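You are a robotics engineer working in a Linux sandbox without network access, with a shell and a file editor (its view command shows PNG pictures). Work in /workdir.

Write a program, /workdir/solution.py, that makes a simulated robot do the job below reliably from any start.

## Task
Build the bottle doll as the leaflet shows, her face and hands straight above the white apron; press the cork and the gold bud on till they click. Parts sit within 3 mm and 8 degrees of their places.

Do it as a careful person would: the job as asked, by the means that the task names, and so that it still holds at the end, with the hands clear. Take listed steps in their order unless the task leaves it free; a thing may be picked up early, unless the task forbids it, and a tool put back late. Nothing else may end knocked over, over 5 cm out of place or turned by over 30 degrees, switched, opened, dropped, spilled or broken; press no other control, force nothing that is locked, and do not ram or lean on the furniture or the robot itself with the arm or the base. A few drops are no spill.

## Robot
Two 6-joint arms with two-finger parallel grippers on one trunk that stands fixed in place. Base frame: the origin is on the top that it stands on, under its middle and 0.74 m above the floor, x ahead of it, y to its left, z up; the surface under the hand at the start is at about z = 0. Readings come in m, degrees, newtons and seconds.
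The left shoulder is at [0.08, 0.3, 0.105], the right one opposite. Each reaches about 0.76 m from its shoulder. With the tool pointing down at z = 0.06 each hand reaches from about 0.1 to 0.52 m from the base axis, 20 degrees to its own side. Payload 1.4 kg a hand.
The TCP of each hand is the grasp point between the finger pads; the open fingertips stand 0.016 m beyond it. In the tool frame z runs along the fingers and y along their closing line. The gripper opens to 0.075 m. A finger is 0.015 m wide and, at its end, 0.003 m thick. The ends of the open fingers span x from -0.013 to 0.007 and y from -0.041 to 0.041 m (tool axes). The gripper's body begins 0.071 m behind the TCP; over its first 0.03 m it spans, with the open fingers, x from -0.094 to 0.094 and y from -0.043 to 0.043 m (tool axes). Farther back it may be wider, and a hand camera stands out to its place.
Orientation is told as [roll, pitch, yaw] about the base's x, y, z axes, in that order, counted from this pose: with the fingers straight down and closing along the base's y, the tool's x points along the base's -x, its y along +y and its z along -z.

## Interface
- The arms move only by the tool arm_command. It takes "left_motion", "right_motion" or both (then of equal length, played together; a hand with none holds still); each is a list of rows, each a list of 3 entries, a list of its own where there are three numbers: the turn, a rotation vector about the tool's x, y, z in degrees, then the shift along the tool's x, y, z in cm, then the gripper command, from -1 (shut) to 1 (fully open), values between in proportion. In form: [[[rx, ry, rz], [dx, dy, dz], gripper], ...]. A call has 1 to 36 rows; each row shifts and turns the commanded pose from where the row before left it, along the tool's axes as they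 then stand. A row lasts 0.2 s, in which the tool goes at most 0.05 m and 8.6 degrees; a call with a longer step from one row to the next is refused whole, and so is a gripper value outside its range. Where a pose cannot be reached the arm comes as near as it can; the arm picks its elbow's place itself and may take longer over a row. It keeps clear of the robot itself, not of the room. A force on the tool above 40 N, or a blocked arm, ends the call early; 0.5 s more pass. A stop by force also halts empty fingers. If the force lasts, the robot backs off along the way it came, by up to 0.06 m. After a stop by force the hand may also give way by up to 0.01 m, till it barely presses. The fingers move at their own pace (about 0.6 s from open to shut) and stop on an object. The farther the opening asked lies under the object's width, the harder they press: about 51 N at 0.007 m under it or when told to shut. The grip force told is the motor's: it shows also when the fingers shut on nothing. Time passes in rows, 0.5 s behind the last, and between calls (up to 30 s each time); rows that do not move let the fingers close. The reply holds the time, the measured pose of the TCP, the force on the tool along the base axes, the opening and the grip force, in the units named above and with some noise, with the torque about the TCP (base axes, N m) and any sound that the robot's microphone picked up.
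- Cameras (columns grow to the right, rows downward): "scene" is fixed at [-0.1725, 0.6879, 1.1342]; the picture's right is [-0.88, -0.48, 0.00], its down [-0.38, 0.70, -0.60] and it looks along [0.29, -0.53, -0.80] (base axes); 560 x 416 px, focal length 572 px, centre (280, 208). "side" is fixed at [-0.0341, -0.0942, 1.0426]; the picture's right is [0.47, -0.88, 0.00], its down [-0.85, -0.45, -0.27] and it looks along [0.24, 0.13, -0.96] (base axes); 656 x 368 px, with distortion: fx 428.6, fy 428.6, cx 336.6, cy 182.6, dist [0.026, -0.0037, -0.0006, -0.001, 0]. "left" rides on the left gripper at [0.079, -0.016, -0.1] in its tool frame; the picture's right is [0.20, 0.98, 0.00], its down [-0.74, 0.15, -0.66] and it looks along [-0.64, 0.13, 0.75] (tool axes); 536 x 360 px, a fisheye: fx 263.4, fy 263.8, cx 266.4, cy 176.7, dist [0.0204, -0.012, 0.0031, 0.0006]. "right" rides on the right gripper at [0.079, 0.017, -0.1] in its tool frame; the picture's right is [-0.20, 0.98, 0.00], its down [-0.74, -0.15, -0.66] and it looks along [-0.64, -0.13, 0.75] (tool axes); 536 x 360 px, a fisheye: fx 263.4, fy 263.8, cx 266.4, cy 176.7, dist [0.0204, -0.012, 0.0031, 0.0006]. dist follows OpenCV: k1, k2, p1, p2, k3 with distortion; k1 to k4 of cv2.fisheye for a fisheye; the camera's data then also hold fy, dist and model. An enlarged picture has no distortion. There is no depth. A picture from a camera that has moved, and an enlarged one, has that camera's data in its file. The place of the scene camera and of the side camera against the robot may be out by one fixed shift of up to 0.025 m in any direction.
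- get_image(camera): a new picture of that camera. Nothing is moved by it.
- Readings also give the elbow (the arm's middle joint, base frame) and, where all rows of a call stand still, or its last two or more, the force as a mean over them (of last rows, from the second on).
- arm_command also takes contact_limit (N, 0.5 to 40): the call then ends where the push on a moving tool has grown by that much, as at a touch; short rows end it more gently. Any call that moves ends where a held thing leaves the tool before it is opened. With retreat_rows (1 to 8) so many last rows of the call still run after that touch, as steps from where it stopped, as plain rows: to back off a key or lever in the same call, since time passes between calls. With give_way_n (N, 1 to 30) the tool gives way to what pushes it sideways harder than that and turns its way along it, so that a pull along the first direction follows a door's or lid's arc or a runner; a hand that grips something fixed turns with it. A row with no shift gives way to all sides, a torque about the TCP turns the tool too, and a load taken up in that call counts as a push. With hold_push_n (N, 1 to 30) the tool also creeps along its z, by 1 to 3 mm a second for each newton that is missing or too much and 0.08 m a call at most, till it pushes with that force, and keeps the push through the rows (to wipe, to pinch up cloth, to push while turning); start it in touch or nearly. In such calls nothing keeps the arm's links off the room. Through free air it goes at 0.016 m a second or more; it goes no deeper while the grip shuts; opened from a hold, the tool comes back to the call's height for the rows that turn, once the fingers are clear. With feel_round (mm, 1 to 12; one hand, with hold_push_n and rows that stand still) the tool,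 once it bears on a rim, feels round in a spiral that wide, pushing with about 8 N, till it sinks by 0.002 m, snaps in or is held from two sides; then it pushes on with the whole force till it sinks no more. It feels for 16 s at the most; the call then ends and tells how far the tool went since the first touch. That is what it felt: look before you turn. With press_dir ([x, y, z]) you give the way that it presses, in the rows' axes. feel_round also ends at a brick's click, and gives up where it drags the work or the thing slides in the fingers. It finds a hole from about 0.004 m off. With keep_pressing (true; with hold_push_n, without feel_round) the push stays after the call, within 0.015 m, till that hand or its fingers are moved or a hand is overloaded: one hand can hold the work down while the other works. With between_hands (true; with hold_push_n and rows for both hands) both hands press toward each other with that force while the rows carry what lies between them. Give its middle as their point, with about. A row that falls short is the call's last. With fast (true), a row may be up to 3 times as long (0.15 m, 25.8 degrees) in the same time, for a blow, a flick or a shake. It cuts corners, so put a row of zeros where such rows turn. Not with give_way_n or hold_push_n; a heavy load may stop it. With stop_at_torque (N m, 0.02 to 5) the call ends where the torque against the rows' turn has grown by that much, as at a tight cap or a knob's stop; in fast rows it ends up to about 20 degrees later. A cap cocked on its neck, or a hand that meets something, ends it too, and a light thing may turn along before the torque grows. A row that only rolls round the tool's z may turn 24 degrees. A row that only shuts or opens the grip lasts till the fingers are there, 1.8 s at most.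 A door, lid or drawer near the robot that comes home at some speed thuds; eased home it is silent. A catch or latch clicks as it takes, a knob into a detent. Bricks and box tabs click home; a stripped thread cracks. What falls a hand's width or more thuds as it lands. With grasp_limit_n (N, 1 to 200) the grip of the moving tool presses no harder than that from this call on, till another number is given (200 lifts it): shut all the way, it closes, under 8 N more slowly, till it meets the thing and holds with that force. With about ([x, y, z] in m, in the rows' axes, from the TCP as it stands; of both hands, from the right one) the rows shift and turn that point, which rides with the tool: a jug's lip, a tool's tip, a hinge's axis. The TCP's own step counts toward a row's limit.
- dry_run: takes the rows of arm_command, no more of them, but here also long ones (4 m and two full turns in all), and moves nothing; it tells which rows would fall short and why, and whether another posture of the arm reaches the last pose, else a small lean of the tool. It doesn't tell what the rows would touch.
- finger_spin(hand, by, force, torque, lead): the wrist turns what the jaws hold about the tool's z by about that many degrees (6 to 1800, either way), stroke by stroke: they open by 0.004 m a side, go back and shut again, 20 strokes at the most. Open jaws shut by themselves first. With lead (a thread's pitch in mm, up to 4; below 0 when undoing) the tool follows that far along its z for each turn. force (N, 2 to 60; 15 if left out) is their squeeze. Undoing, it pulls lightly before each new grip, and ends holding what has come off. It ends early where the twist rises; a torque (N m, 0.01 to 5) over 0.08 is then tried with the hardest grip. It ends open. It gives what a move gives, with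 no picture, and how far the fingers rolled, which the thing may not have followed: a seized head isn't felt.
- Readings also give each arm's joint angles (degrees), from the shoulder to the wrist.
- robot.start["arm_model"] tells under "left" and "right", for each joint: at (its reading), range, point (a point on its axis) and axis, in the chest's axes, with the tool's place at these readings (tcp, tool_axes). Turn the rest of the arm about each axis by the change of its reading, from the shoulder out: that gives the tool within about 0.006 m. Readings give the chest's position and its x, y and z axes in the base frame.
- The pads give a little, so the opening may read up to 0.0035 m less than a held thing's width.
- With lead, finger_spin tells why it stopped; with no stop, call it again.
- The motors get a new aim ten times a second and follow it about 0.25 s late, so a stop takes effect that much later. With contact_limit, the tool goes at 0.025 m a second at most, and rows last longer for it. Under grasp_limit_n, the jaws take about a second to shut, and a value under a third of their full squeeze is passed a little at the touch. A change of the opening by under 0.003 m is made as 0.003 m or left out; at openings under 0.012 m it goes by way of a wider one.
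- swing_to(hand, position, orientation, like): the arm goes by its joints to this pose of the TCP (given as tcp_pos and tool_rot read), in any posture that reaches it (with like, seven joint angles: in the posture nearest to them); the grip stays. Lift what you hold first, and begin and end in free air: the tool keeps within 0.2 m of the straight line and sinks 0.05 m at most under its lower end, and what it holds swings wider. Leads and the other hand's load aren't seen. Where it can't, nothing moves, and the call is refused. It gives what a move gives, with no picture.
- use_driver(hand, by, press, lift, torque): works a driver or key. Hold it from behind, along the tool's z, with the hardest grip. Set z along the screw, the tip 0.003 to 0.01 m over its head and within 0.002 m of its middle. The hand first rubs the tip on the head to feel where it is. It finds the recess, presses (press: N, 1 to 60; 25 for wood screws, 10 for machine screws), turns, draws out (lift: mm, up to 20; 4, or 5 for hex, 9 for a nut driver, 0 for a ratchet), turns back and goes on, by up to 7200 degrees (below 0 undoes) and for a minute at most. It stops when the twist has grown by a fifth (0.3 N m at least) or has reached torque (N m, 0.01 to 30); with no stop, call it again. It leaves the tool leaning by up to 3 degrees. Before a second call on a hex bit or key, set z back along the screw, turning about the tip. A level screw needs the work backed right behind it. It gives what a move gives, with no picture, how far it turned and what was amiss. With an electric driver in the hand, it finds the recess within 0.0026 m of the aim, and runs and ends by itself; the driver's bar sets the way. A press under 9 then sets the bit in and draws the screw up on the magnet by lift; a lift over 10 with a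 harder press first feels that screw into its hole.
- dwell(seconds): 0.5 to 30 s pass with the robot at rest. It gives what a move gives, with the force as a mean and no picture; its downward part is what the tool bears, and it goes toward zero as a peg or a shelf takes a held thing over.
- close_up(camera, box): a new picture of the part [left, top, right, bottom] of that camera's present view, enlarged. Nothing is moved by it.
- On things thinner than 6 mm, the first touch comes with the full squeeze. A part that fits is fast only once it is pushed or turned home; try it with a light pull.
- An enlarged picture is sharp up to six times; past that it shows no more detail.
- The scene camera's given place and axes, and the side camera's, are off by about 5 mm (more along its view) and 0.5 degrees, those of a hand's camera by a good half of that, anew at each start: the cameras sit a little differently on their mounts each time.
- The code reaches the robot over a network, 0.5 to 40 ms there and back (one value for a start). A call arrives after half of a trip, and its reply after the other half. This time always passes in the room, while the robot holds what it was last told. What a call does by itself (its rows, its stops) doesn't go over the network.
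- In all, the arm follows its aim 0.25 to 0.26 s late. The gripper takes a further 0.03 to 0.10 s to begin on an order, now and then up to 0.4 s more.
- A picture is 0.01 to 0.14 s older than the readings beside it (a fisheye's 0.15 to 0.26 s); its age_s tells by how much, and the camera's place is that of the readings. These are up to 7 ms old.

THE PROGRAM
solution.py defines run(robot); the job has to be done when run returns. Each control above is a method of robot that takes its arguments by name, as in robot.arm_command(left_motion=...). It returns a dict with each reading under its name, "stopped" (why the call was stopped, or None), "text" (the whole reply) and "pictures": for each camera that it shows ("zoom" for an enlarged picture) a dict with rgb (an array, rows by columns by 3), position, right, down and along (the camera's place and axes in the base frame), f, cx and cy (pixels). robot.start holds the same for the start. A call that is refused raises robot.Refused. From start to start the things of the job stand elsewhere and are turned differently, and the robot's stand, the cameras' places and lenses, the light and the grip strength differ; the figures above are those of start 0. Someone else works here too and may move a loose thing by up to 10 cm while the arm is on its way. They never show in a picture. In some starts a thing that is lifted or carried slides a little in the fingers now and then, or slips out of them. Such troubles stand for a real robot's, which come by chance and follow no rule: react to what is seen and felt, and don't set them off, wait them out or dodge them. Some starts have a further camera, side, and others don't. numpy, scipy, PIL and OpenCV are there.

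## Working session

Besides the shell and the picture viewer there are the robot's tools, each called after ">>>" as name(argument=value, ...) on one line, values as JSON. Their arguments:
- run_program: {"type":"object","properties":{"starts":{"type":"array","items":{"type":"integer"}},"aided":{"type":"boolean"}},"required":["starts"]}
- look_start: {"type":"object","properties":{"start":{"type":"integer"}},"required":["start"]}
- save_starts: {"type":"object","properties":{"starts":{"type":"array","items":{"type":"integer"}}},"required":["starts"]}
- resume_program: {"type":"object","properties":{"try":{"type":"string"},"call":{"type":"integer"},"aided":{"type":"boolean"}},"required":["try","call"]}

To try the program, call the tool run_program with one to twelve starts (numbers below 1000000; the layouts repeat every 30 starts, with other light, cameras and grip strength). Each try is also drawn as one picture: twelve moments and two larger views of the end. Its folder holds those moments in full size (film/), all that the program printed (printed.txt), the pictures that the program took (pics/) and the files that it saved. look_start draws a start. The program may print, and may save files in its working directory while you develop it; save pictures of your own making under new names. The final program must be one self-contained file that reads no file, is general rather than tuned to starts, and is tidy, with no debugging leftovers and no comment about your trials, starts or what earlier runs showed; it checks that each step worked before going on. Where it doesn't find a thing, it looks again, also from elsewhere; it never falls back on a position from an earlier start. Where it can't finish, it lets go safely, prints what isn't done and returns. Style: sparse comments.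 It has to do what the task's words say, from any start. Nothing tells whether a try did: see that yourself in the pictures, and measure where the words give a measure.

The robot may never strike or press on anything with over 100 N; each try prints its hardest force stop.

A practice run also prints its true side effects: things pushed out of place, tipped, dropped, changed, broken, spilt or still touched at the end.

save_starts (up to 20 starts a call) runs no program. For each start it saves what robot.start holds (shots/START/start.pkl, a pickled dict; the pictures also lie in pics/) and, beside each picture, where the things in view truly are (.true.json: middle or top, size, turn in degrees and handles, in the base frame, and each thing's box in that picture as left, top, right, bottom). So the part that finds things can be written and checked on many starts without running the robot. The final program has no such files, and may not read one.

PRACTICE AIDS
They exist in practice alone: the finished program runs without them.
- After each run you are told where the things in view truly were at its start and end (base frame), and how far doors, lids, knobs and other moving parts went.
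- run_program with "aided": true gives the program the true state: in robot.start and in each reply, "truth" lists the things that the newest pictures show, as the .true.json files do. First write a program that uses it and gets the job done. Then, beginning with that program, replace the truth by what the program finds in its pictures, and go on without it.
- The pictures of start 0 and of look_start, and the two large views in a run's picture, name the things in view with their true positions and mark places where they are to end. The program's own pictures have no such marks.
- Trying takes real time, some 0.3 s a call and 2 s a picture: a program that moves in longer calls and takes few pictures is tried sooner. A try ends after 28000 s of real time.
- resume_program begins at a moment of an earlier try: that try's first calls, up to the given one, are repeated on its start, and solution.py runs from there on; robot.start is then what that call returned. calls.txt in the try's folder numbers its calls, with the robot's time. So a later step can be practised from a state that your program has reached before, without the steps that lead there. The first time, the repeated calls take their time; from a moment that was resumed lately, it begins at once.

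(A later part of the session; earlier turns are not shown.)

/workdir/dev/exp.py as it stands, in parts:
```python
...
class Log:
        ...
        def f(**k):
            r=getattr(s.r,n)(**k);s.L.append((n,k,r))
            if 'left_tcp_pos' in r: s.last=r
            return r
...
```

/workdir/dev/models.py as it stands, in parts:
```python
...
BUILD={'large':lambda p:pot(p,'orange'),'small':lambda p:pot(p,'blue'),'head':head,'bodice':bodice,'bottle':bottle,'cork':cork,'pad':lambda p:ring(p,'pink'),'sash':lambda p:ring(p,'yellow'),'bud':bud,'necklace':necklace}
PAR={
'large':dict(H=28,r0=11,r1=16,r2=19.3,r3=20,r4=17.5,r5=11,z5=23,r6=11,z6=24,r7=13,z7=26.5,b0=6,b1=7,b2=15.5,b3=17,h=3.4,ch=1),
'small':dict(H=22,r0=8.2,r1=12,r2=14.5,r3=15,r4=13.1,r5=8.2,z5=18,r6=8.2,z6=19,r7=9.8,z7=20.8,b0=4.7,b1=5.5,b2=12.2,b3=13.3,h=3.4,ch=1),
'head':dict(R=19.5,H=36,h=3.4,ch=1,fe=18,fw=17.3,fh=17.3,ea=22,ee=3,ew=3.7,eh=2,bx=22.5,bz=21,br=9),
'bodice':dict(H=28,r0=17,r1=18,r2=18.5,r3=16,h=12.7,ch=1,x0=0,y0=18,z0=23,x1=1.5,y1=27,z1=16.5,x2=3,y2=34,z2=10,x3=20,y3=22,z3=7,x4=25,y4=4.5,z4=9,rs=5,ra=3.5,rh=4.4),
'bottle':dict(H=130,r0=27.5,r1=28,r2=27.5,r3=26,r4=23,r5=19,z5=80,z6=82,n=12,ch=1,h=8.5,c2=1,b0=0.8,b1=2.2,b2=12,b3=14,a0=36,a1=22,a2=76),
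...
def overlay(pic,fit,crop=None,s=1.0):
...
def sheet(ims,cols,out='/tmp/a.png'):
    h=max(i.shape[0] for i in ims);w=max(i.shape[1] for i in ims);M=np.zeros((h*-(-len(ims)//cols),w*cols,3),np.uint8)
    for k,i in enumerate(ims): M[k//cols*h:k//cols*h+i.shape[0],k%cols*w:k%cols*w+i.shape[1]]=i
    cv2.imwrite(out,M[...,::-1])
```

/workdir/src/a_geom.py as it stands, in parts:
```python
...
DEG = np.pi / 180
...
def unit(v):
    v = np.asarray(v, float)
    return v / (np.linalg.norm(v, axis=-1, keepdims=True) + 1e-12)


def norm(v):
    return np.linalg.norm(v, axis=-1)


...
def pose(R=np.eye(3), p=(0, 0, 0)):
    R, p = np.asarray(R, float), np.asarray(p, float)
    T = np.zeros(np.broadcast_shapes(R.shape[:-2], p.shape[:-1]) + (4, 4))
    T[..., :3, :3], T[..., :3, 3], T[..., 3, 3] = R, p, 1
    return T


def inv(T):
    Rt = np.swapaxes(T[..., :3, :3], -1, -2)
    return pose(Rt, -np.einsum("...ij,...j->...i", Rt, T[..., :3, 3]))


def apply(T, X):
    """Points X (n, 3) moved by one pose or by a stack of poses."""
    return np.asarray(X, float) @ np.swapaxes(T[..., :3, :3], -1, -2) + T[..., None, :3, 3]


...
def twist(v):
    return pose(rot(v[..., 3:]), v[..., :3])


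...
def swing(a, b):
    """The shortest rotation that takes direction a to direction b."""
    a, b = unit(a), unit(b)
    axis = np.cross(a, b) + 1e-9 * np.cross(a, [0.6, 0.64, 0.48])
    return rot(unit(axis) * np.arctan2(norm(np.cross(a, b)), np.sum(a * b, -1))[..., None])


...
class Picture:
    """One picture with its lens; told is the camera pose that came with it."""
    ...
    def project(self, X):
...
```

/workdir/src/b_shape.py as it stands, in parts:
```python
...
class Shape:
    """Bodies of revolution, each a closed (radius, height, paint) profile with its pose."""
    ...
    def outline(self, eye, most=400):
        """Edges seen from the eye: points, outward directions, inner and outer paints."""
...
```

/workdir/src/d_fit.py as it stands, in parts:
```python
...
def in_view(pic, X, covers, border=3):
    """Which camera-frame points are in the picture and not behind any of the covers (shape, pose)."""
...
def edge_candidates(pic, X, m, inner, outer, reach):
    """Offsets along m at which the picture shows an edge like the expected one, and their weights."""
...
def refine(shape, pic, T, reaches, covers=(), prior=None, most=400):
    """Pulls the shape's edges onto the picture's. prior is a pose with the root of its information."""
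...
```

```bash
cd /workdir; cat dev/exp.py dev/models.py dev/lib0.py dev/initviews.py dev/e4.py
```

```text
import pickle,time
np.set_printoptions(precision=2,suppress=True,linewidth=200)
class Log:
    def __init__(s,robot):
        s.r=robot;s.start=robot.start;s.Refused=robot.Refused;s.L=[('start',{},robot.start)];s.last=robot.start;s.f=open('notes.txt','w')
    def __getattr__(s,n):
        def f(**k):
            r=getattr(s.r,n)(**k);s.L.append((n,k,r))
            if 'left_tcp_pos' in r: s.last=r
            return r
        return f
    def say(s,*a): print(*a,file=s.f,flush=True)
    def save(s): pickle.dump(s.L,open('log.pkl','wb'))
def rows_of(A,path,g):
    rows=[]
    for B in path:
        d=inv(A)@B;rows.append([(rotvec(d[:3,:3])/DEG).tolist(),(d[:3,3]/10).tolist(),float(g)]);A=B
    return rows
class Arm0:
    def __init__(s,R,side):
        s.R=R;s.side=side;s.C=read_pose(R.start,side);s.g=1;s.P=Picture(R.start['pictures'][side],side);s.X=inv(s.C)@s.P.told
    def send(s,path,still=1,**k):
        rows=rows_of(s.C,list(path)+[path[-1]]*still,s.g);s.C=path[-1]
        for i in range(0,len(rows),36):
            r=s.R.arm_command(**{s.side+'_motion':rows[i:i+36]},**k)
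            bad=[(x,r[x]) for x in r if 'out of reach' in x]
            if r['stopped'] or bad:
                s.R.say('!!',r['stopped'],bad);s.C=read_pose(r,s.side);break
        return r
    def line(s,B,still=1,step=25,**k):
        d=untwist(inv(s.C)@B);n=int(max(norm(d[:3])/step,norm(d[3:])/(6*DEG)))+1
        return s.send(blend(s.C,B,np.arange(1,n+1)/n),still,**k)
    def goto(s,B,still=1):
        q0=inverse(s.C,s.side)[0];q1,sl=inverse(B,s.side);assert sl>0
        P=forward(q0+np.outer(np.linspace(0,1,50),q1-q0),s.side);d=untwist(inv(P[:-1])@P[1:])
        n=int(49*max(norm(d[:,:3]).max()/40,norm(d[:,3:]).max()/(8*DEG)))+1
        return s.send(forward(q0+np.outer(np.arange(1,n+1)/n,q1-q0),s.side),still)
    def now(s): return read_pose(s.R.last,s.side)
    def zoom(s,X,h,tag=''):
        u=s.P.project(apply(inv(s.now()@s.X),[X]))[0];u=np.clip(u,h,s.P.size-h)
        r=s.R.close_up(camera=s.side,box=[int(u[0]-h),int(u[1]-h),int(u[0]+h),int(u[1]+h)]);s.R.L[-1][1]['tag']=tag
        return r
def run(robot):
    R=Log(robot)
    try: go(R)
    finally: R.save()
def pot(p,paint):
    H=p['H']
    belly=curved([(p['r0'],0),(p['r1'],.14*H),(p['r2'],.3*H),(p['r3'],.46*H),(p['r4'],.64*H),(p['r5'],p['z5'])],paint)
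    prof=belly+[(p['r5'],p['z5'],paint),(p['r6'],p['z6'],paint),(p['r7'],p['z7'],paint),(p['r7'],H,paint)]
    prof=banded(prof,(p['b0'],p['b1'],'white'),(p['b1'],p['b2'],'any'),(p['b2'],p['b3'],'white'))
    return Shape([prof+bore(p['h'],H,paint,p['ch'])],step=0.8)
def head(p):
    R=p['R'];H=p['H'];a=np.arcsin(H/2/R);fa=unit([np.cos(p['fe']*DEG),0,-np.sin(p['fe']*DEG)]);c=np.array([0,0,H/2])
    prof=[(R*np.cos(t),H/2+R*np.sin(t),'black') for t in np.linspace(-a,a,25)]+bore(p['h'],H,'black',p['ch'])
    def oval(axis,w,h,left,right,n):
        t=np.linspace(0,2*np.pi,n);u=unit(np.cross(EZ,axis));v=np.cross(axis,u)
        x,y=w*np.cos(t)/R,h*np.sin(t)/R
        N=np.outer(x,u)+np.outer(y,v)+np.outer(np.sqrt(1-x*x-y*y),axis)
        L=painted_line(c+R*N,N,left,right)
        return L[abs(L[:,2]-H/2)<H/2-0.3]
    lines=[oval(fa,p['fw'],p['fh'],'skin','black',120)]
    for s in(1,-1):
        ax=rotz(s*p['ea']*DEG)@[np.cos(p['ee']*DEG),0,np.sin(p['ee']*DEG)]
        lines.append(oval(ax,p['ew'],p['eh'],'white','skin',20))
    def paint(V,N,k):
        d=V-c;u=d[:,1]/p['fw'];v=d@np.cross(fa,EY)/p['fh']
        return np.where((u*u+v*v<1)&(d@fa>0)&(norm(d)>R-0.2)&(abs(N[:,2])<0.97),colour('skin'),k)
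    return Shape([prof,ball([-p['bx'],0,p['bz']],p['br'],'black')],step=0.9,paint=paint,lines=lines)
def bodice(p):
    H=p['H']
    L=[curved([(p['r0'],0),(p['r1'],.35*H),(p['r2'],.72*H),(p['r3'],H)],'green',10)+[(p['r3'],H,'green')]+bore(p['h'],H,'green',p['ch'])]
    for s in(1,-1):
        P=[np.array([p[f'x{i}'],s*p[f'y{i}'],p[f'z{i}']]) for i in range(5)]
        L+=[rod(P[0],P[1],p['rs'],'green'),rod(P[1],P[2],p['ra'],'skin'),rod(P[2],P[3],p['ra'],'skin'),rod(P[3],P[4],p['ra'],'skin'),ball(P[2],p['ra'],'skin'),ball(P[3],p['ra'],'skin'),ball(P[4],p['rh'],'skin')]
    return Shape(L,step=1.0)
def bottle(p):
    body=curved([(p['r0'],0),(p['r1'],20),(p['r2'],45),(p['r3'],62),(p['r4'],73),(p['r5'],p['z5'])],'red',22)
    body=banded(body+[(p['r5'],p['z5'],'skin')],(0,p['b0'],'any'),(p['b0'],p['b1'],'yellow'),(p['b1'],p['b2'],'green'),(p['b2'],p['b3'],'yellow'))
    H=p['H'];n=p['n'];c=p['ch']
    prof=[(0,0,'any')]+body+[(n,p['z6'],'skin'),(n,H-c,'skin'),(n-c,H,'skin'),(p['h']+p['c2'],H,'skin'),(p['h'],H-p['c2'],'any'),(p['h'],95,'any'),(0,95,'any')]
    B=np.array([b[:2] for b in body]);z=np.linspace(p['b3'],p['a2'],40);r=np.interp(z,B[:,1],B[:,0]);sl=np.gradient(r,z)
    half=lambda z:(p['a0']+(p['a1']-p['a0'])*(z-14)/62)*DEG
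    lines=[]
    for s in(1,-1):
        e=np.c_[np.cos(half(z)),s*np.sin(half(z)),0*z]
        lines.append(painted_line(e*r[:,None]+np.outer(z,EZ),unit(e-np.outer(sl,EZ)),*(('white','red')[::s])))
    t=np.linspace(-1,1,12)*half(z[-1]);e=np.c_[np.cos(t),np.sin(t),0*t]
    lines.append(painted_line(e*r[-1]+z[-1]*EZ,unit(e-sl[-1]*EZ),'red','white'))
    def paint(V,N,k): return np.where((k==colour('red'))&(abs(np.arctan2(V[:,1],V[:,0]))<half(V[:,2]))&(V[:,2]<p['a2']),colour('white'),k)
    S=Shape([prof],step=1.6,voxel=0.7,paint=paint,lines=lines)
    C=S.creases;hem=(abs(C[:,2]-p['b3'])<0.01)&(abs(np.arctan2(C[:,1],C[:,0]))<half(p['b3']))&(C[:,5]==0)
    C[hem,15]=colour('white')
    return S
def cork(p):
    H=p['H']
    return Shape([[(0,-13,'stem'),(p['p0'],-13,'stem'),(p['p1'],-11,'stem'),(p['p1'],0,'skin'),(p['r'],0,'skin'),(p['r'],p['t'],'skin'),(p['s'],p['t'],'stem'),(p['s'],H-p['cz'],'stem'),(p['s1'],H,'stem'),(0,H,'stem')]],step=1.0)
def ring(p,paint): return Shape([[(p['r'],0,paint),(p['r'],p['H'],paint)]+bore(p['h'],p['H'],paint,p['ch'])],step=0.8)
def bud(p):
    H=p['H']
    return Shape([[(p['r0'],0,'gold')]+curved([(p['r1'],p['z1']),(p['r2'],.5*H),(p['r3'],.72*H),(p['r4'],H)],'gold',8)+[(p['r4'],H,'gold'),(0,H,'gold'),(0,12,'any'),(3.2,12,'any'),(3.2,0.8,'gold'),(4,0,'gold')]],step=0.6)
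def necklace(p):
    H=p['H'];n=int(p['n'])
    return Shape([[(p['r'],0,'gold'),(p['r'],H,'gold')]+bore(p['h'],H,'gold',p['ch'])]+[ball([p['pr']*np.cos(a),p['pr']*np.sin(a),p['pz']],p['pb'],'white') for a in np.arange(n)*2*np.pi/n],step=0.9)
BUILD={'large':lambda p:pot(p,'orange'),'small':lambda p:pot(p,'blue'),'head':head,'bodice':bodice,'bottle':bottle,'cork':cork,'pad':lambda p:ring(p,'pink'),'sash':lambda p:ring(p,'yellow'),'bud':bud,'necklace':necklace}
PAR={
'large':dict(H=28,r0=11,r1=16,r2=19.3,r3=20,r4=17.5,r5=11,z5=23,r6=11,z6=24,r7=13,z7=26.5,b0=6,b1=7,b2=15.5,b3=17,h=3.4,ch=1),
'small':dict(H=22,r0=8.2,r1=12,r2=14.5,r3=15,r4=13.1,r5=8.2,z5=18,r6=8.2,z6=19,r7=9.8,z7=20.8,b0=4.7,b1=5.5,b2=12.2,b3=13.3,h=3.4,ch=1),
'head':dict(R=19.5,H=36,h=3.4,ch=1,fe=18,fw=17.3,fh=17.3,ea=22,ee=3,ew=3.7,eh=2,bx=22.5,bz=21,br=9),
'bodice':dict(H=28,r0=17,r1=18,r2=18.5,r3=16,h=12.7,ch=1,x0=0,y0=18,z0=23,x1=1.5,y1=27,z1=16.5,x2=3,y2=34,z2=10,x3=20,y3=22,z3=7,x4=25,y4=4.5,z4=9,rs=5,ra=3.5,rh=4.4),
'bottle':dict(H=130,r0=27.5,r1=28,r2=27.5,r3=26,r4=23,r5=19,z5=80,z6=82,n=12,ch=1,h=8.5,c2=1,b0=0.8,b1=2.2,b2=12,b3=14,a0=36,a1=22,a2=76),
'cork':dict(H=109.5,p0=7,p1=8.3,r=12.5,t=5,s=3,s1=2,cz=1.5),
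'pad':dict(r=14,H=8,h=3.4,ch=1),'sash':dict(r=20.5,H=10,h=12.7,ch=1),
'bud':dict(H=22,r0=5.5,r1=8,z1=6,r2=7.5,r3=5.2,r4=0.8),
'necklace':dict(r=15,H=6,h=12.7,ch=1,n=14,pr=17.8,pz=4.5,pb=4.1)}
import json,os
if os.path.exists('/workdir/dev/par.json'):
    for k,v in json.load(open('/workdir/dev/par.json')).items(): PAR[k].update(v)
TRUE={'doll head':'head','yarn pad':'pad','large water pot':'large','small water pot':'small','gold bud':'bud','dress bottle':'bottle','yarn sash':'sash','bodice':'bodice','pearl necklace':'necklace','long-stemmed cork':'cork'}
def truth_pose(t):
    n=TRUE[t['name']];R=rotz((t['yaw']-90)*DEG);p=1000*np.array(t['centre']);z=1000*t['foot_top_z'][0]
    p[2]=18 if n=='cork' or z>10 else 0
    p-=R@{'head':[-6,0,0],'bodice':[5.5,0,0]}.get(n,[0,0,0])
    return pose(R,p)
def overlay(pic,fit,crop=None,s=1.0):
    im=np.ascontiguousarray(pic.rgb.copy())
    if fit.count:
        X,m,r,w=fit.points;u=pic.project(apply(fit.T,X))
        c=u.mean(0) if crop else pic.size/2;h=(crop or pic.size.max())/2
        if crop=='auto': pass
    else: return cv2.resize(im,(int(s*(crop or 536)),)*2)
    M=np.array([[s,0,s*(h-c[0])],[0,s,s*(h-c[1])]]);im=cv2.warpAffine(im,M,(int(2*h*s),)*2,flags=cv2.INTER_CUBIC)
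    for x,ww in zip(u*s+M[:,2],w): cv2.circle(im,(int(x[0]*16),int(x[1]*16)),12,(0,255,0) if ww>0.25 else (255,0,255),-1,cv2.LINE_AA,4)
    return im
def sheet(ims,cols,out='/tmp/a.png'):
    h=max(i.shape[0] for i in ims);w=max(i.shape[1] for i in ims);M=np.zeros((h*-(-len(ims)//cols),w*cols,3),np.uint8)
    for k,i in enumerate(ims): M[k//cols*h:k//cols*h+i.shape[0],k%cols*w:k%cols*w+i.shape[1]]=i
    cv2.imwrite(out,M[...,::-1])
import pickle,time,sys,glob
for f in('src/a_geom.py','src/b_shape.py','src/d_fit.py','dev/models.py'): exec(compile(open('/workdir/'+f).read(),f,'exec'))
np.set_printoptions(precision=2,suppress=True,linewidth=200)
exec(open('/workdir/dev/lib0.py').read())
# first alignment of every tagged zoom, starting from the truth
views={}
want=sys.argv[1].split(',')
if os.path.exists('dev/views.pkl'): views=pickle.load(open('dev/views.pkl','rb'))
for n in want:
    t0=time.time();S=BUILD[n](PAR[n]);print(n,'build',time.time()-t0,len(S.V),len(S.creases));views[n]=[];ims=[]
    for d in sorted(glob.glob('runs/00[678]*')):
        if not os.path.exists(d+'/log.pkl'): continue
        L=pickle.load(open(d+'/log.pkl','rb'));tr={t['name']:t for t in L[0][2]['truth']}
        for name,k,r in L:
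            if TRUE.get(k.get('tag'))!=n or tr[k['tag']]['tilt'] not in(0,180): continue
            pic=Picture(r['pictures']['zoom'],k['camera']);T0=inv(pic.told)@truth_pose(tr[k['tag']])
            best=None
            for a,b in zip(*grid(np.arange(-4,5,1.3)*DEG,np.arange(-4,5,1.3)*DEG)):
                T=pose(rot([a,b,0]))@T0
                f=refine(S,pic,T,[4,2],prior=(T,np.diag([.2,.2,.2,30,30,30])),most=200);f.s=f.score+paint_score(S,pic,f.T)
                if best is None or f.s>best.s: best=f
            f=refine(S,pic,best.T,[2,1,1],prior=(best.T,np.diag([.1,.1,.1,20,20,20])),most=900)
            views[n].append((r['pictures']['zoom'],f.T,T0,d))
            im=overlay(pic,f,536 if n in('bottle','cork') else 380,0.8 if n in('bottle','cork') else 1.1);cv2.putText(im,f'{len(ims)} {f.score:.2f} {paint_score(S,pic,f.T):.2f} d{norm(f.T[:3,3])/norm(T0[:3,3]):.3f}',(3,14),0,0.5,(255,255,0));ims.append(im)
    sheet(ims[:12],4,f'/tmp/{n}.png');print(len(ims),time.time()-t0)
pickle.dump(views,open('dev/views.pkl','wb'))
def go(R):
    arms={s:Arm0(R,s) for s in('left','right')}
    tr={t['name']:t for t in R.start['truth'] if 'size' in t}
    for s,a in arms.items():
        a.line(pose(tool_rot(0,10*DEG),[390,300*SIDE[s],170]))
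        a.goto(pose(tool_rot(0,30*DEG),[330,380*SIDE[s],250]))
    x=tr['dress bottle']['centre'][0]
    if abs(x-0.311)<0.002: jobs=(('left',['yarn sash','bodice','pearl necklace','long-stemmed cork','dress bottle']),('right',['dress bottle']))
    elif abs(x-0.432)<0.002: jobs=(('right',['doll head','yarn pad','large water pot','small water pot','gold bud']),)
    else: jobs=(('right',['doll head','yarn pad','large water pot','small water pot','gold bud']),('left',['bodice','long-stemmed cork']))
    for s,names in jobs:
        a=arms[s];sg=SIDE[s]
        for n in names:
            c=1000*np.array(tr[n]['centre']);az0=np.arctan2(c[1]-300*sg,c[0]-60)
            big=tr[n]['size'][2]>0.1;dist=250 if big else 190;prev=[]
            for daz,el in((0,70),(-90,25),(0,20),(90,25)):
                da,e=grid(np.arange(-120,121,10)*DEG,np.arange(15,80,5)*DEG)
                Rt=tool_rot(az0+da,np.pi/2-e-27*DEG);ray=Rt@a.X[:3,:3]@[0,-0.24,0.97]
                B=pose(Rt,c-ray*dist-Rt@a.X[:3,3]);up=B.copy();up[:,2,3]=np.maximum(up[:,2,3],190 if s=='left' or big else 120)
                P=apply(B,[[0,40,16],[0,-40,16],[90,0,-110],[40,0,-110],[0,0,0],[-50,60,-50],[-50,-60,-50]])
                ok=(inverse(B,s)[1]>3*DEG)&(inverse(up,s)[1]>2*DEG)&(P[...,2].min(1)>75)&(norm(P[:,2,:2]-[60,300*sg])>140)&(P[...,0].max(1)<530)
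                for o in('dress bottle','long-stemmed cork'):
                    if o in tr: ok&=((norm(P[...,:2]-1000*np.array(tr[o]['centre'][:2]))>50)|(P[...,2]>155)).all(1)
                if not ok.any(): continue
                i=np.argmin(np.where(ok,abs(da/DEG-daz)+3*abs(e/DEG-el),1e9))
                if i in prev: continue
                prev.append(i)
                a.goto(up[i],0);a.line(B[i])
                a.zoom(c,95 if big else 70 if n=='bodice' else 56,n)
                if big:
                    a.zoom(c+[0,0,40],52,n);a.zoom(c-[0,0,40],52,n)
                a.line(up[i],0)
        a.goto(pose(tool_rot(0,30*DEG),[330,400*sg,250]))
```

View /tmp/large.png

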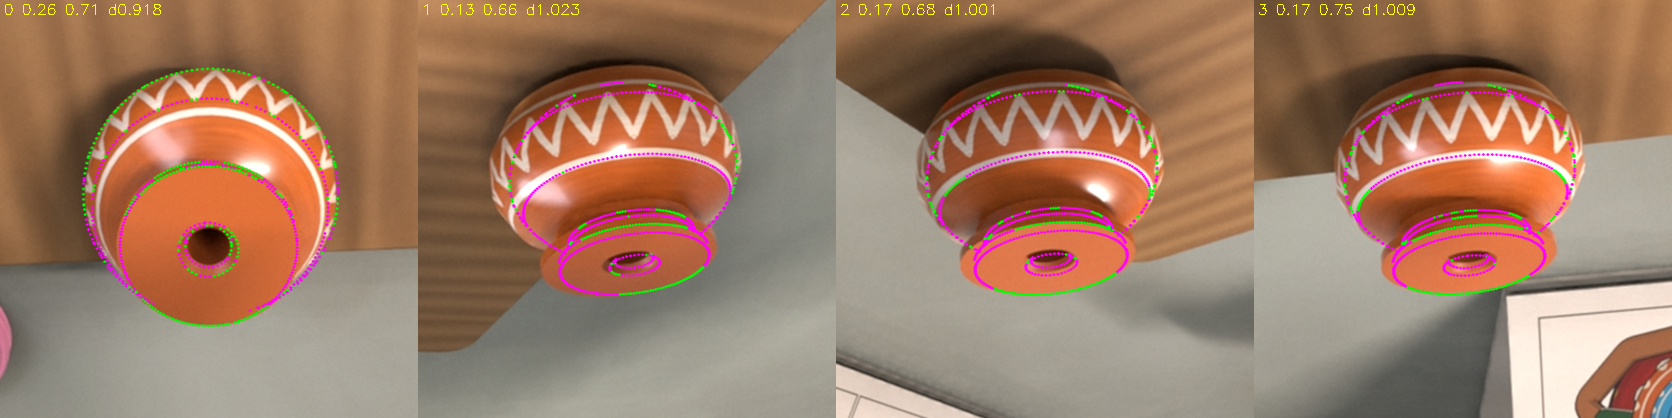

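View /tmp/bodice.png

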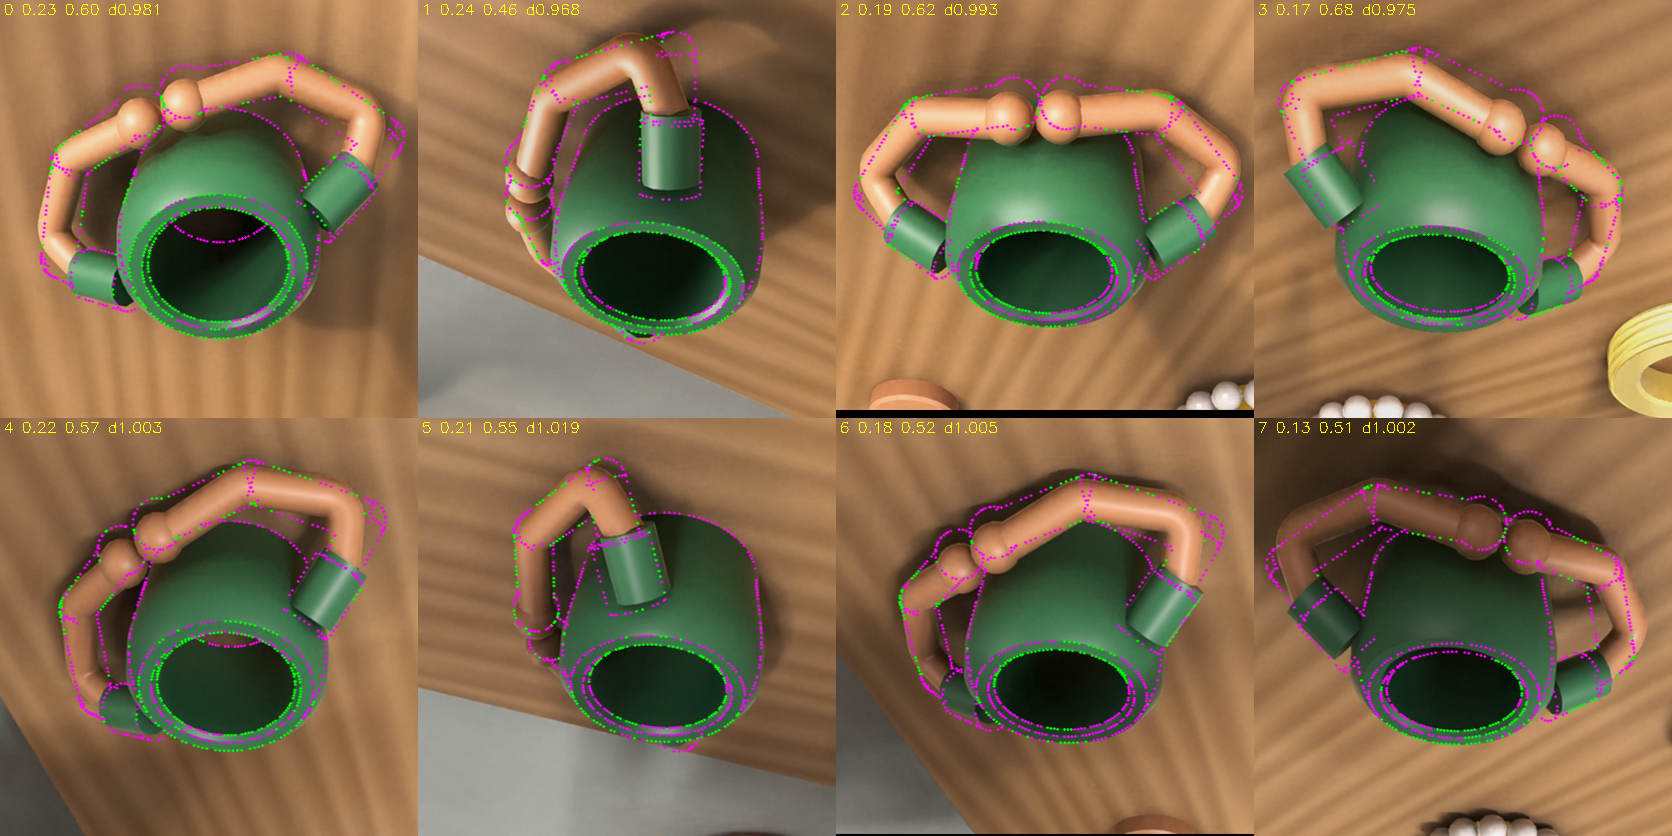

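View /workdir/start0/pics/000_scene.png

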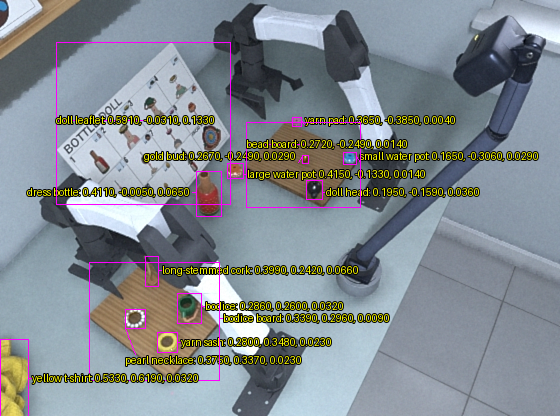

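```bash
cd /workdir; cat > dev/fitpar.py <<'E'
exec(open('/workdir/dev/lib0.py').read())
from scipy.spatial import cKDTree
def light(n,p,S0):
    keep=Shape._bake
    def fake(s,high): s.field=S0.field;s.low=S0.low
    Shape._bake=fake
    try: S=BUILD[n](p)
    finally: Shape._bake=keep
    S.blocks=lambda eye,X,slack=0: np.zeros(len(X),bool)
    return S
def fitpar(n,p,views,fixed,reaches,sig=1.0):
    free=[k for k in p if k not in fixed];pics=[Picture(v[0],'h') for v in views];Ts=[v[1] for v in views];P=len(free);V=len(views)
    for reach in reaches:
        S=BUILD[n](p);e=0.1;SK=[light(n,{**p,k:p[k]+e},S) for k in free];D=[]
        for pic,T in zip(pics,Ts):
            eye=inv(T)[:3,3];X,m,a,b=S.outline(eye,1200);seen=in_view(pic,apply(T,X),());X,m,a,b=X[seen],m[seen],a[seen],b[seen]
            off,w,px=edge_candidates(pic,apply(T,X),m@T[:3,:3].T,a,b,reach)
            key=lambda X,m,a,b:np.c_[X,m*2,a*9,b*9];Jp=[]
            for Sk in SK:
                o=Sk.outline(eye,10**6);d,i=cKDTree(key(*o)).query(key(X,m,a,b))
                Jp.append(np.clip(np.where(d<0.8,np.sum((o[0][i]-X)*unit(m+o[1][i]),1)/e,0),-2,2))
            D.append((np.c_[m,np.cross(X,m)],np.array(Jp).T,off,w,px))
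        d=np.zeros(P+6*V)
        for width in reach*np.array([.7,.5,.4,.3,.25,.2,.15]):
            H=np.diag([1/sig**2*10]*P+([0.05]*3+[300]*3)*V);g=np.zeros(P+6*V);sc=[]
            for v,(Jt,Jp,off,w,px) in enumerate(D):
                idx=np.r_[:P,P+6*v:P+6*v+6];J=np.c_[Jp,Jt];s=np.maximum(width,0.06+0.5*px)
                mt=w*np.exp(-.5*((off-(J@d[idx])[:,None])/s[:,None])**2);bi=mt.argmax(1);r=np.arange(len(J));mt=mt[r,bi];ww=mt/(mt+.15)/s**2*0.3
                H[np.ix_(idx,idx)]+=(J.T*ww)@J;g[idx]+=(J.T*ww)@off[r,bi];sc.append(mt.mean())
            d=np.linalg.solve(H,g)
        for k,x in zip(free,d): p[k]=round(float(p[k]+np.clip(x,-1,1)),3)
        Ts=[T@twist(d[P+6*v:P+6*v+6]) for v,T in enumerate(Ts)]
    print(n,np.array(sc),{k:round(v,2) for k,v in p.items()},'dist ratio',np.array([norm(T[:3,3])/norm(v[2][:3,3]) for T,v in zip(Ts,views)]))
    return [(v[0],T,v[2],v[3]) for v,T in zip(views,Ts)]
def show(n,p,views,pick,crop=330,s=1.25,cols=4):
    S=BUILD[n](p);ims=[]
    for i in pick:
        pic=Picture(views[i][0],'h');f=refine(S,pic,views[i][1],[.7],prior=(views[i][1],np.diag([5,5,5,200,200,200])),most=700);ims.append(overlay(pic,f,crop,s))
    return ims
def store(n,p,views):
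    J=json.load(open('dev/par.json')) if os.path.exists('dev/par.json') else {};J[n]=p;json.dump(J,open('dev/par.json','w'))
    A=pickle.load(open('dev/views.pkl','rb'));A[n]=views;pickle.dump(A,open('dev/views.pkl','wb'))
VIEWS=pickle.load(open('dev/views.pkl','rb'))
E
cat > /tmp/t.py <<'E'
exec(open('/workdir/dev/fitpar.py').read())
print({k:len(v) for k,v in VIEWS.items()})
ims=[]
for n,i in(('large',2),('small',2),('bud',2),('pad',2),('head',2),('cork',7)):
    v=VIEWS[n][i];pic=Picture(v[0],'h');u=pic.project(apply(v[1],[[0,0,PAR[n]['H']/2]]))[0];s=norm(v[1][:3,3])/pic.f[0]*10
    print(n,np.arcsin(unit(inv(v[1])[:3,3]-[0,0,PAR[n]['H']/2])[2])/DEG)
    M=np.array([[-s,0,250+s*u[0]],[0,-s,200+s*u[1]]]);ims.append(cv2.warpAffine(pic.rgb,M,(500,400),flags=cv2.INTER_CUBIC))
sheet(ims,3)
E
python3 /tmp/t.py
```

```text
{'large': 4, 'small': 4, 'head': 8, 'bodice': 8, 'bud': 8, 'pad': 3, 'cork': 24, 'bottle': 24}
large 27.289168372832446
small 45.55045652049671
bud 43.39414188624409
pad 63.61376714266048
head 28.123793501102025
cork 19.10424643540378
```

View /tmp/a.png

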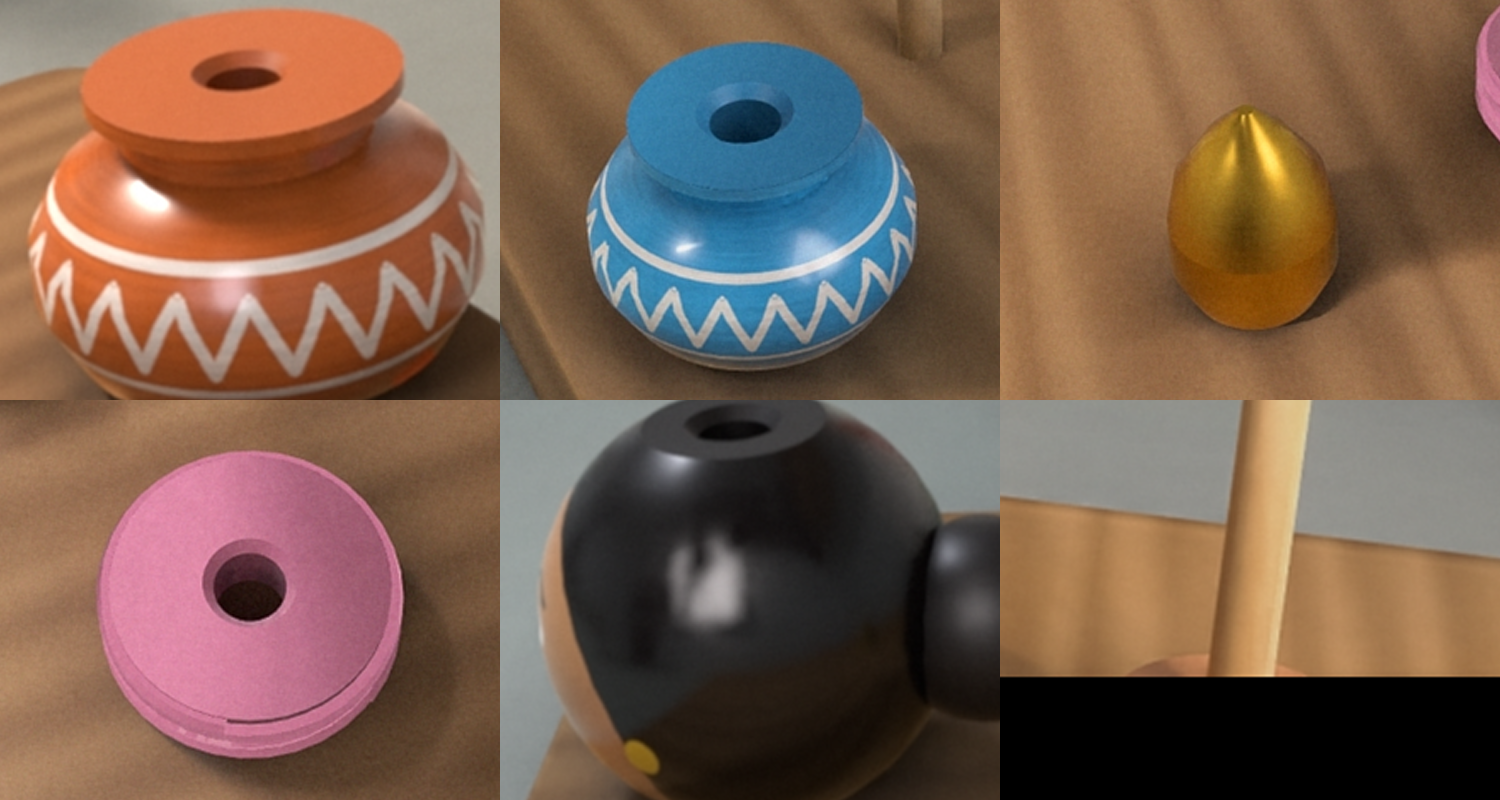

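```bash
cd /workdir; cat > /tmp/t.py <<'E'
exec(open('/workdir/dev/fitpar.py').read())
def realign(n,p,views,reaches=(3,2,1.5)):
    S=BUILD[n](p);out=[]
    for v in views:
        pic=Picture(v[0],'h');best=None
        for dz in(-3,0,3):
          for k in(0,1):
            T=v[1]
            T=pose(swing(T[:3,3],v[2][:3,3]).T@v[2][:3,:3],unit(T[:3,3])*norm(v[2][:3,3])) if k else T
            T=T@pose(p=[0,0,dz])
            f=refine(S,pic,T,reaches,prior=(T,np.diag([.3,.3,.3,30,30,30])),most=400)
            if best is None or f.score>best.score: best=f
        out.append((v[0],best.T,v[2],v[3]))
    return out
ims=[]
p=dict(PAR['large']);p.update(r7=14.5,z7=27,r6=11.3,r5=11.3,z5=22.5,z6=24,b0=4.5,b1=5.5,b2=15.5,b3=16.8,r0=11,r1=16.3,r2=19.3,r3=20,r4=17.8,h=3.5)
v=realign('large',p,VIEWS['large']);v=fitpar('large',p,v,['H','r3','r0','r1'],[2,2,1.5,1.5,1,1,.7]);store('large',p,v);ims+=show('large',p,v,range(4))
q={k:x*(1 if k in('h','ch') else .75 if k[0]=='r' else 22/28) for k,x in p.items()}
v=realign('small',q,VIEWS['small']);v=fitpar('small',q,v,['H','r3','r0','r1'],[1.5,1.5,1,1,.7]);store('small',q,v);ims+=show('small',q,v,range(4))
sheet(ims,4)
E
time python3 /tmp/t.py
```

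```text
large [0.46 0.35 0.4  0.37] {'H': 28, 'r0': 11, 'r1': 16.3, 'r2': 22.06, 'r3': 20, 'r4': 19.11, 'r5': 12.33, 'z5': 22.08, 'r6': 12.46, 'z6': 24.55, 'r7': 15.38, 'z7': 26.11, 'b0': 4.7, 'b1': 5.48, 'b2': 15.57, 'b3': 18.2, 'h': 3.54, 'ch': 1.29} dist ratio [1.02 1.03 1.03 1.03]
small [0.54 0.64 0.58 0.59] {'H': 22.0, 'r0': 8.25, 'r1': 12.23, 'r2': 16.68, 'r3': 15.0, 'r4': 14.39, 'r5': 9.03, 'z5': 18.11, 'r6': 9.08, 'z6': 19.59, 'r7': 11.61, 'z7': 20.46, 'b0': 3.69, 'b1': 4.2, 'b2': 12.25, 'b3': 14.17, 'h': 3.54, 'ch': 1.29} dist ratio [1.03 1.03 1.03 1.03]
real	0m16.213s
user	0m15.227s
sys	0m1.142s
```

View /tmp/a.png

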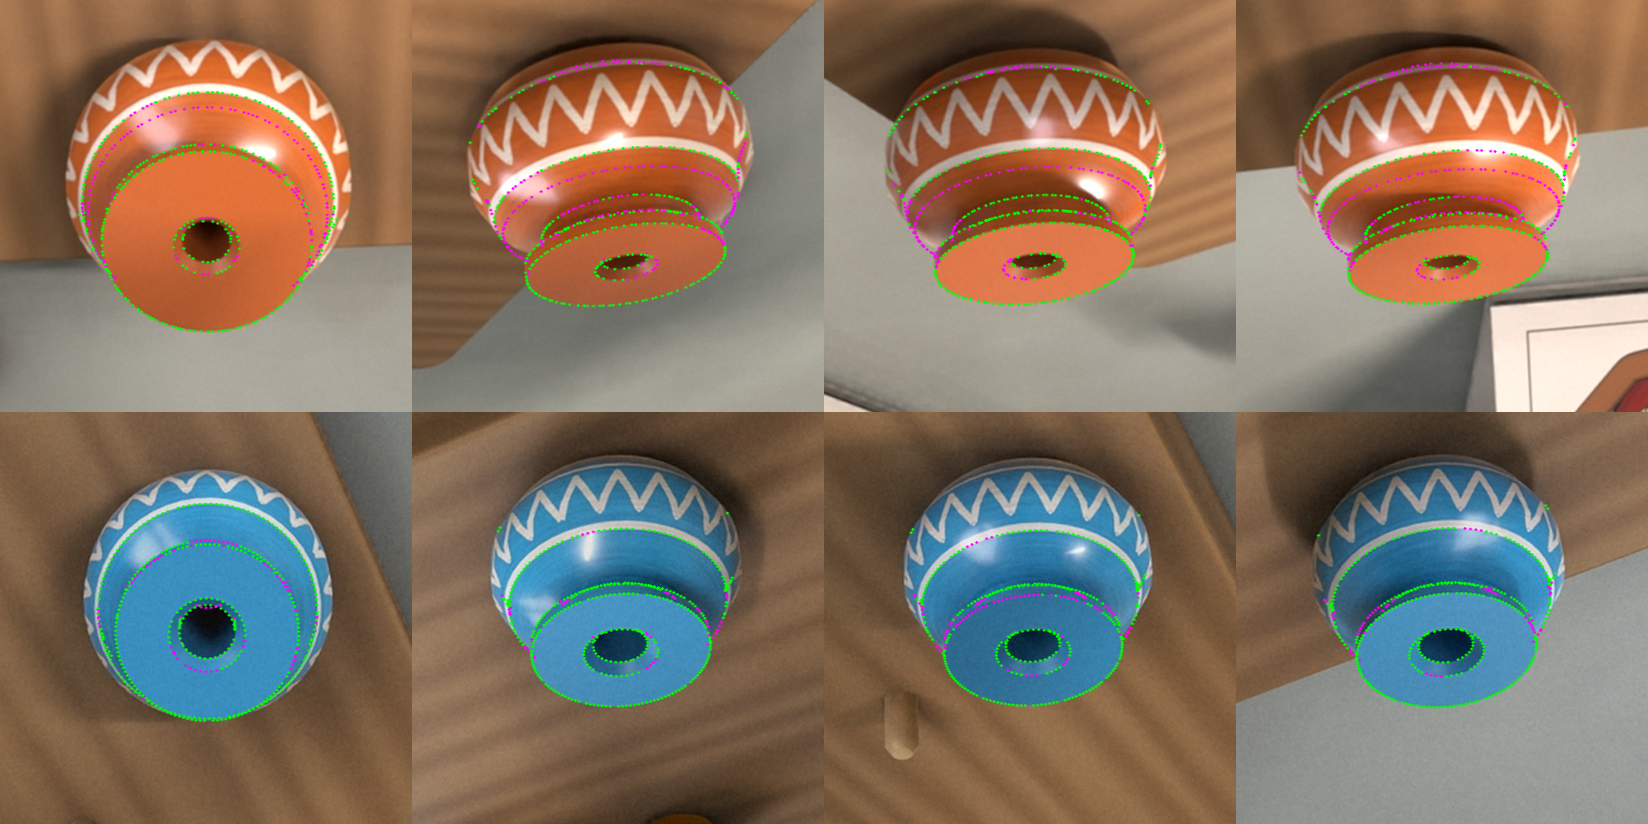

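```bash
cd /workdir; cat > /tmp/t.py <<'E'
exec(open('/workdir/dev/fitpar.py').read())
S=BUILD['large'](PAR['large']);v=VIEWS['large'][0]
print(S.lathes[0][0]);print(inv(v[1])[:3,3])
X,m,a,b=S.outline(inv(v[1])[:3,3],5000)
r=np.hypot(X[:,0],X[:,1])
for k in np.unique(a): print(COLOUR_NAMES[k],(a==k).sum(),r[a==k].min(),r[a==k].max())
E
time python3 /tmp/t.py | sed 's/np.float64//g' | python3 -c "
import sys,re
print(re.sub(r'(\d+\.\d\d)\d+',r'\1',sys.stdin.read()))"
```

```text
[((11.0), (0.0), 'orange'), ((11.95), (1.51), 'orange'), ((13.99), (2.82), 'orange'), ((16.58), (4.04), 'orange'), ((17.93), 4.69, 'white'), ((19.15), (5.28), 'white'), ((19.45), 5.48, 'any'), ((21.16), (6.63), 'any'), ((22.05), (8.22), 'any'), ((21.48), (10.13), 'any'), ((20.27), (12.28), 'any'), ((19.51), (14.57), 'any'), ((19.39), 15.56, 'white'), ((19.23), (16.83), 'white'), ((19.02), 18.19, 'orange'), ((18.91), (18.89), 'orange'), ((18.01), (20.57), 'orange'), ((15.99), (21.69), 'orange'), (12.33, 22.08, 'orange'), (12.46, 24.55, 'orange'), (15.37, 26.10, 'orange'), (15.37, 28, 'orange'), (4.82, 28, 'orange'), (3.53, 26.70, 'orange'), (3.53, 1.29, 'orange'), (4.82, 0, 'orange')]
[104.82 -17.99 190.24]
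white 10 19.01 19.31
orange 577 3.53 19.02
any 29 19.38 22.00

real	0m1.521s
user	0m1.310s
sys	0m0.459s
```

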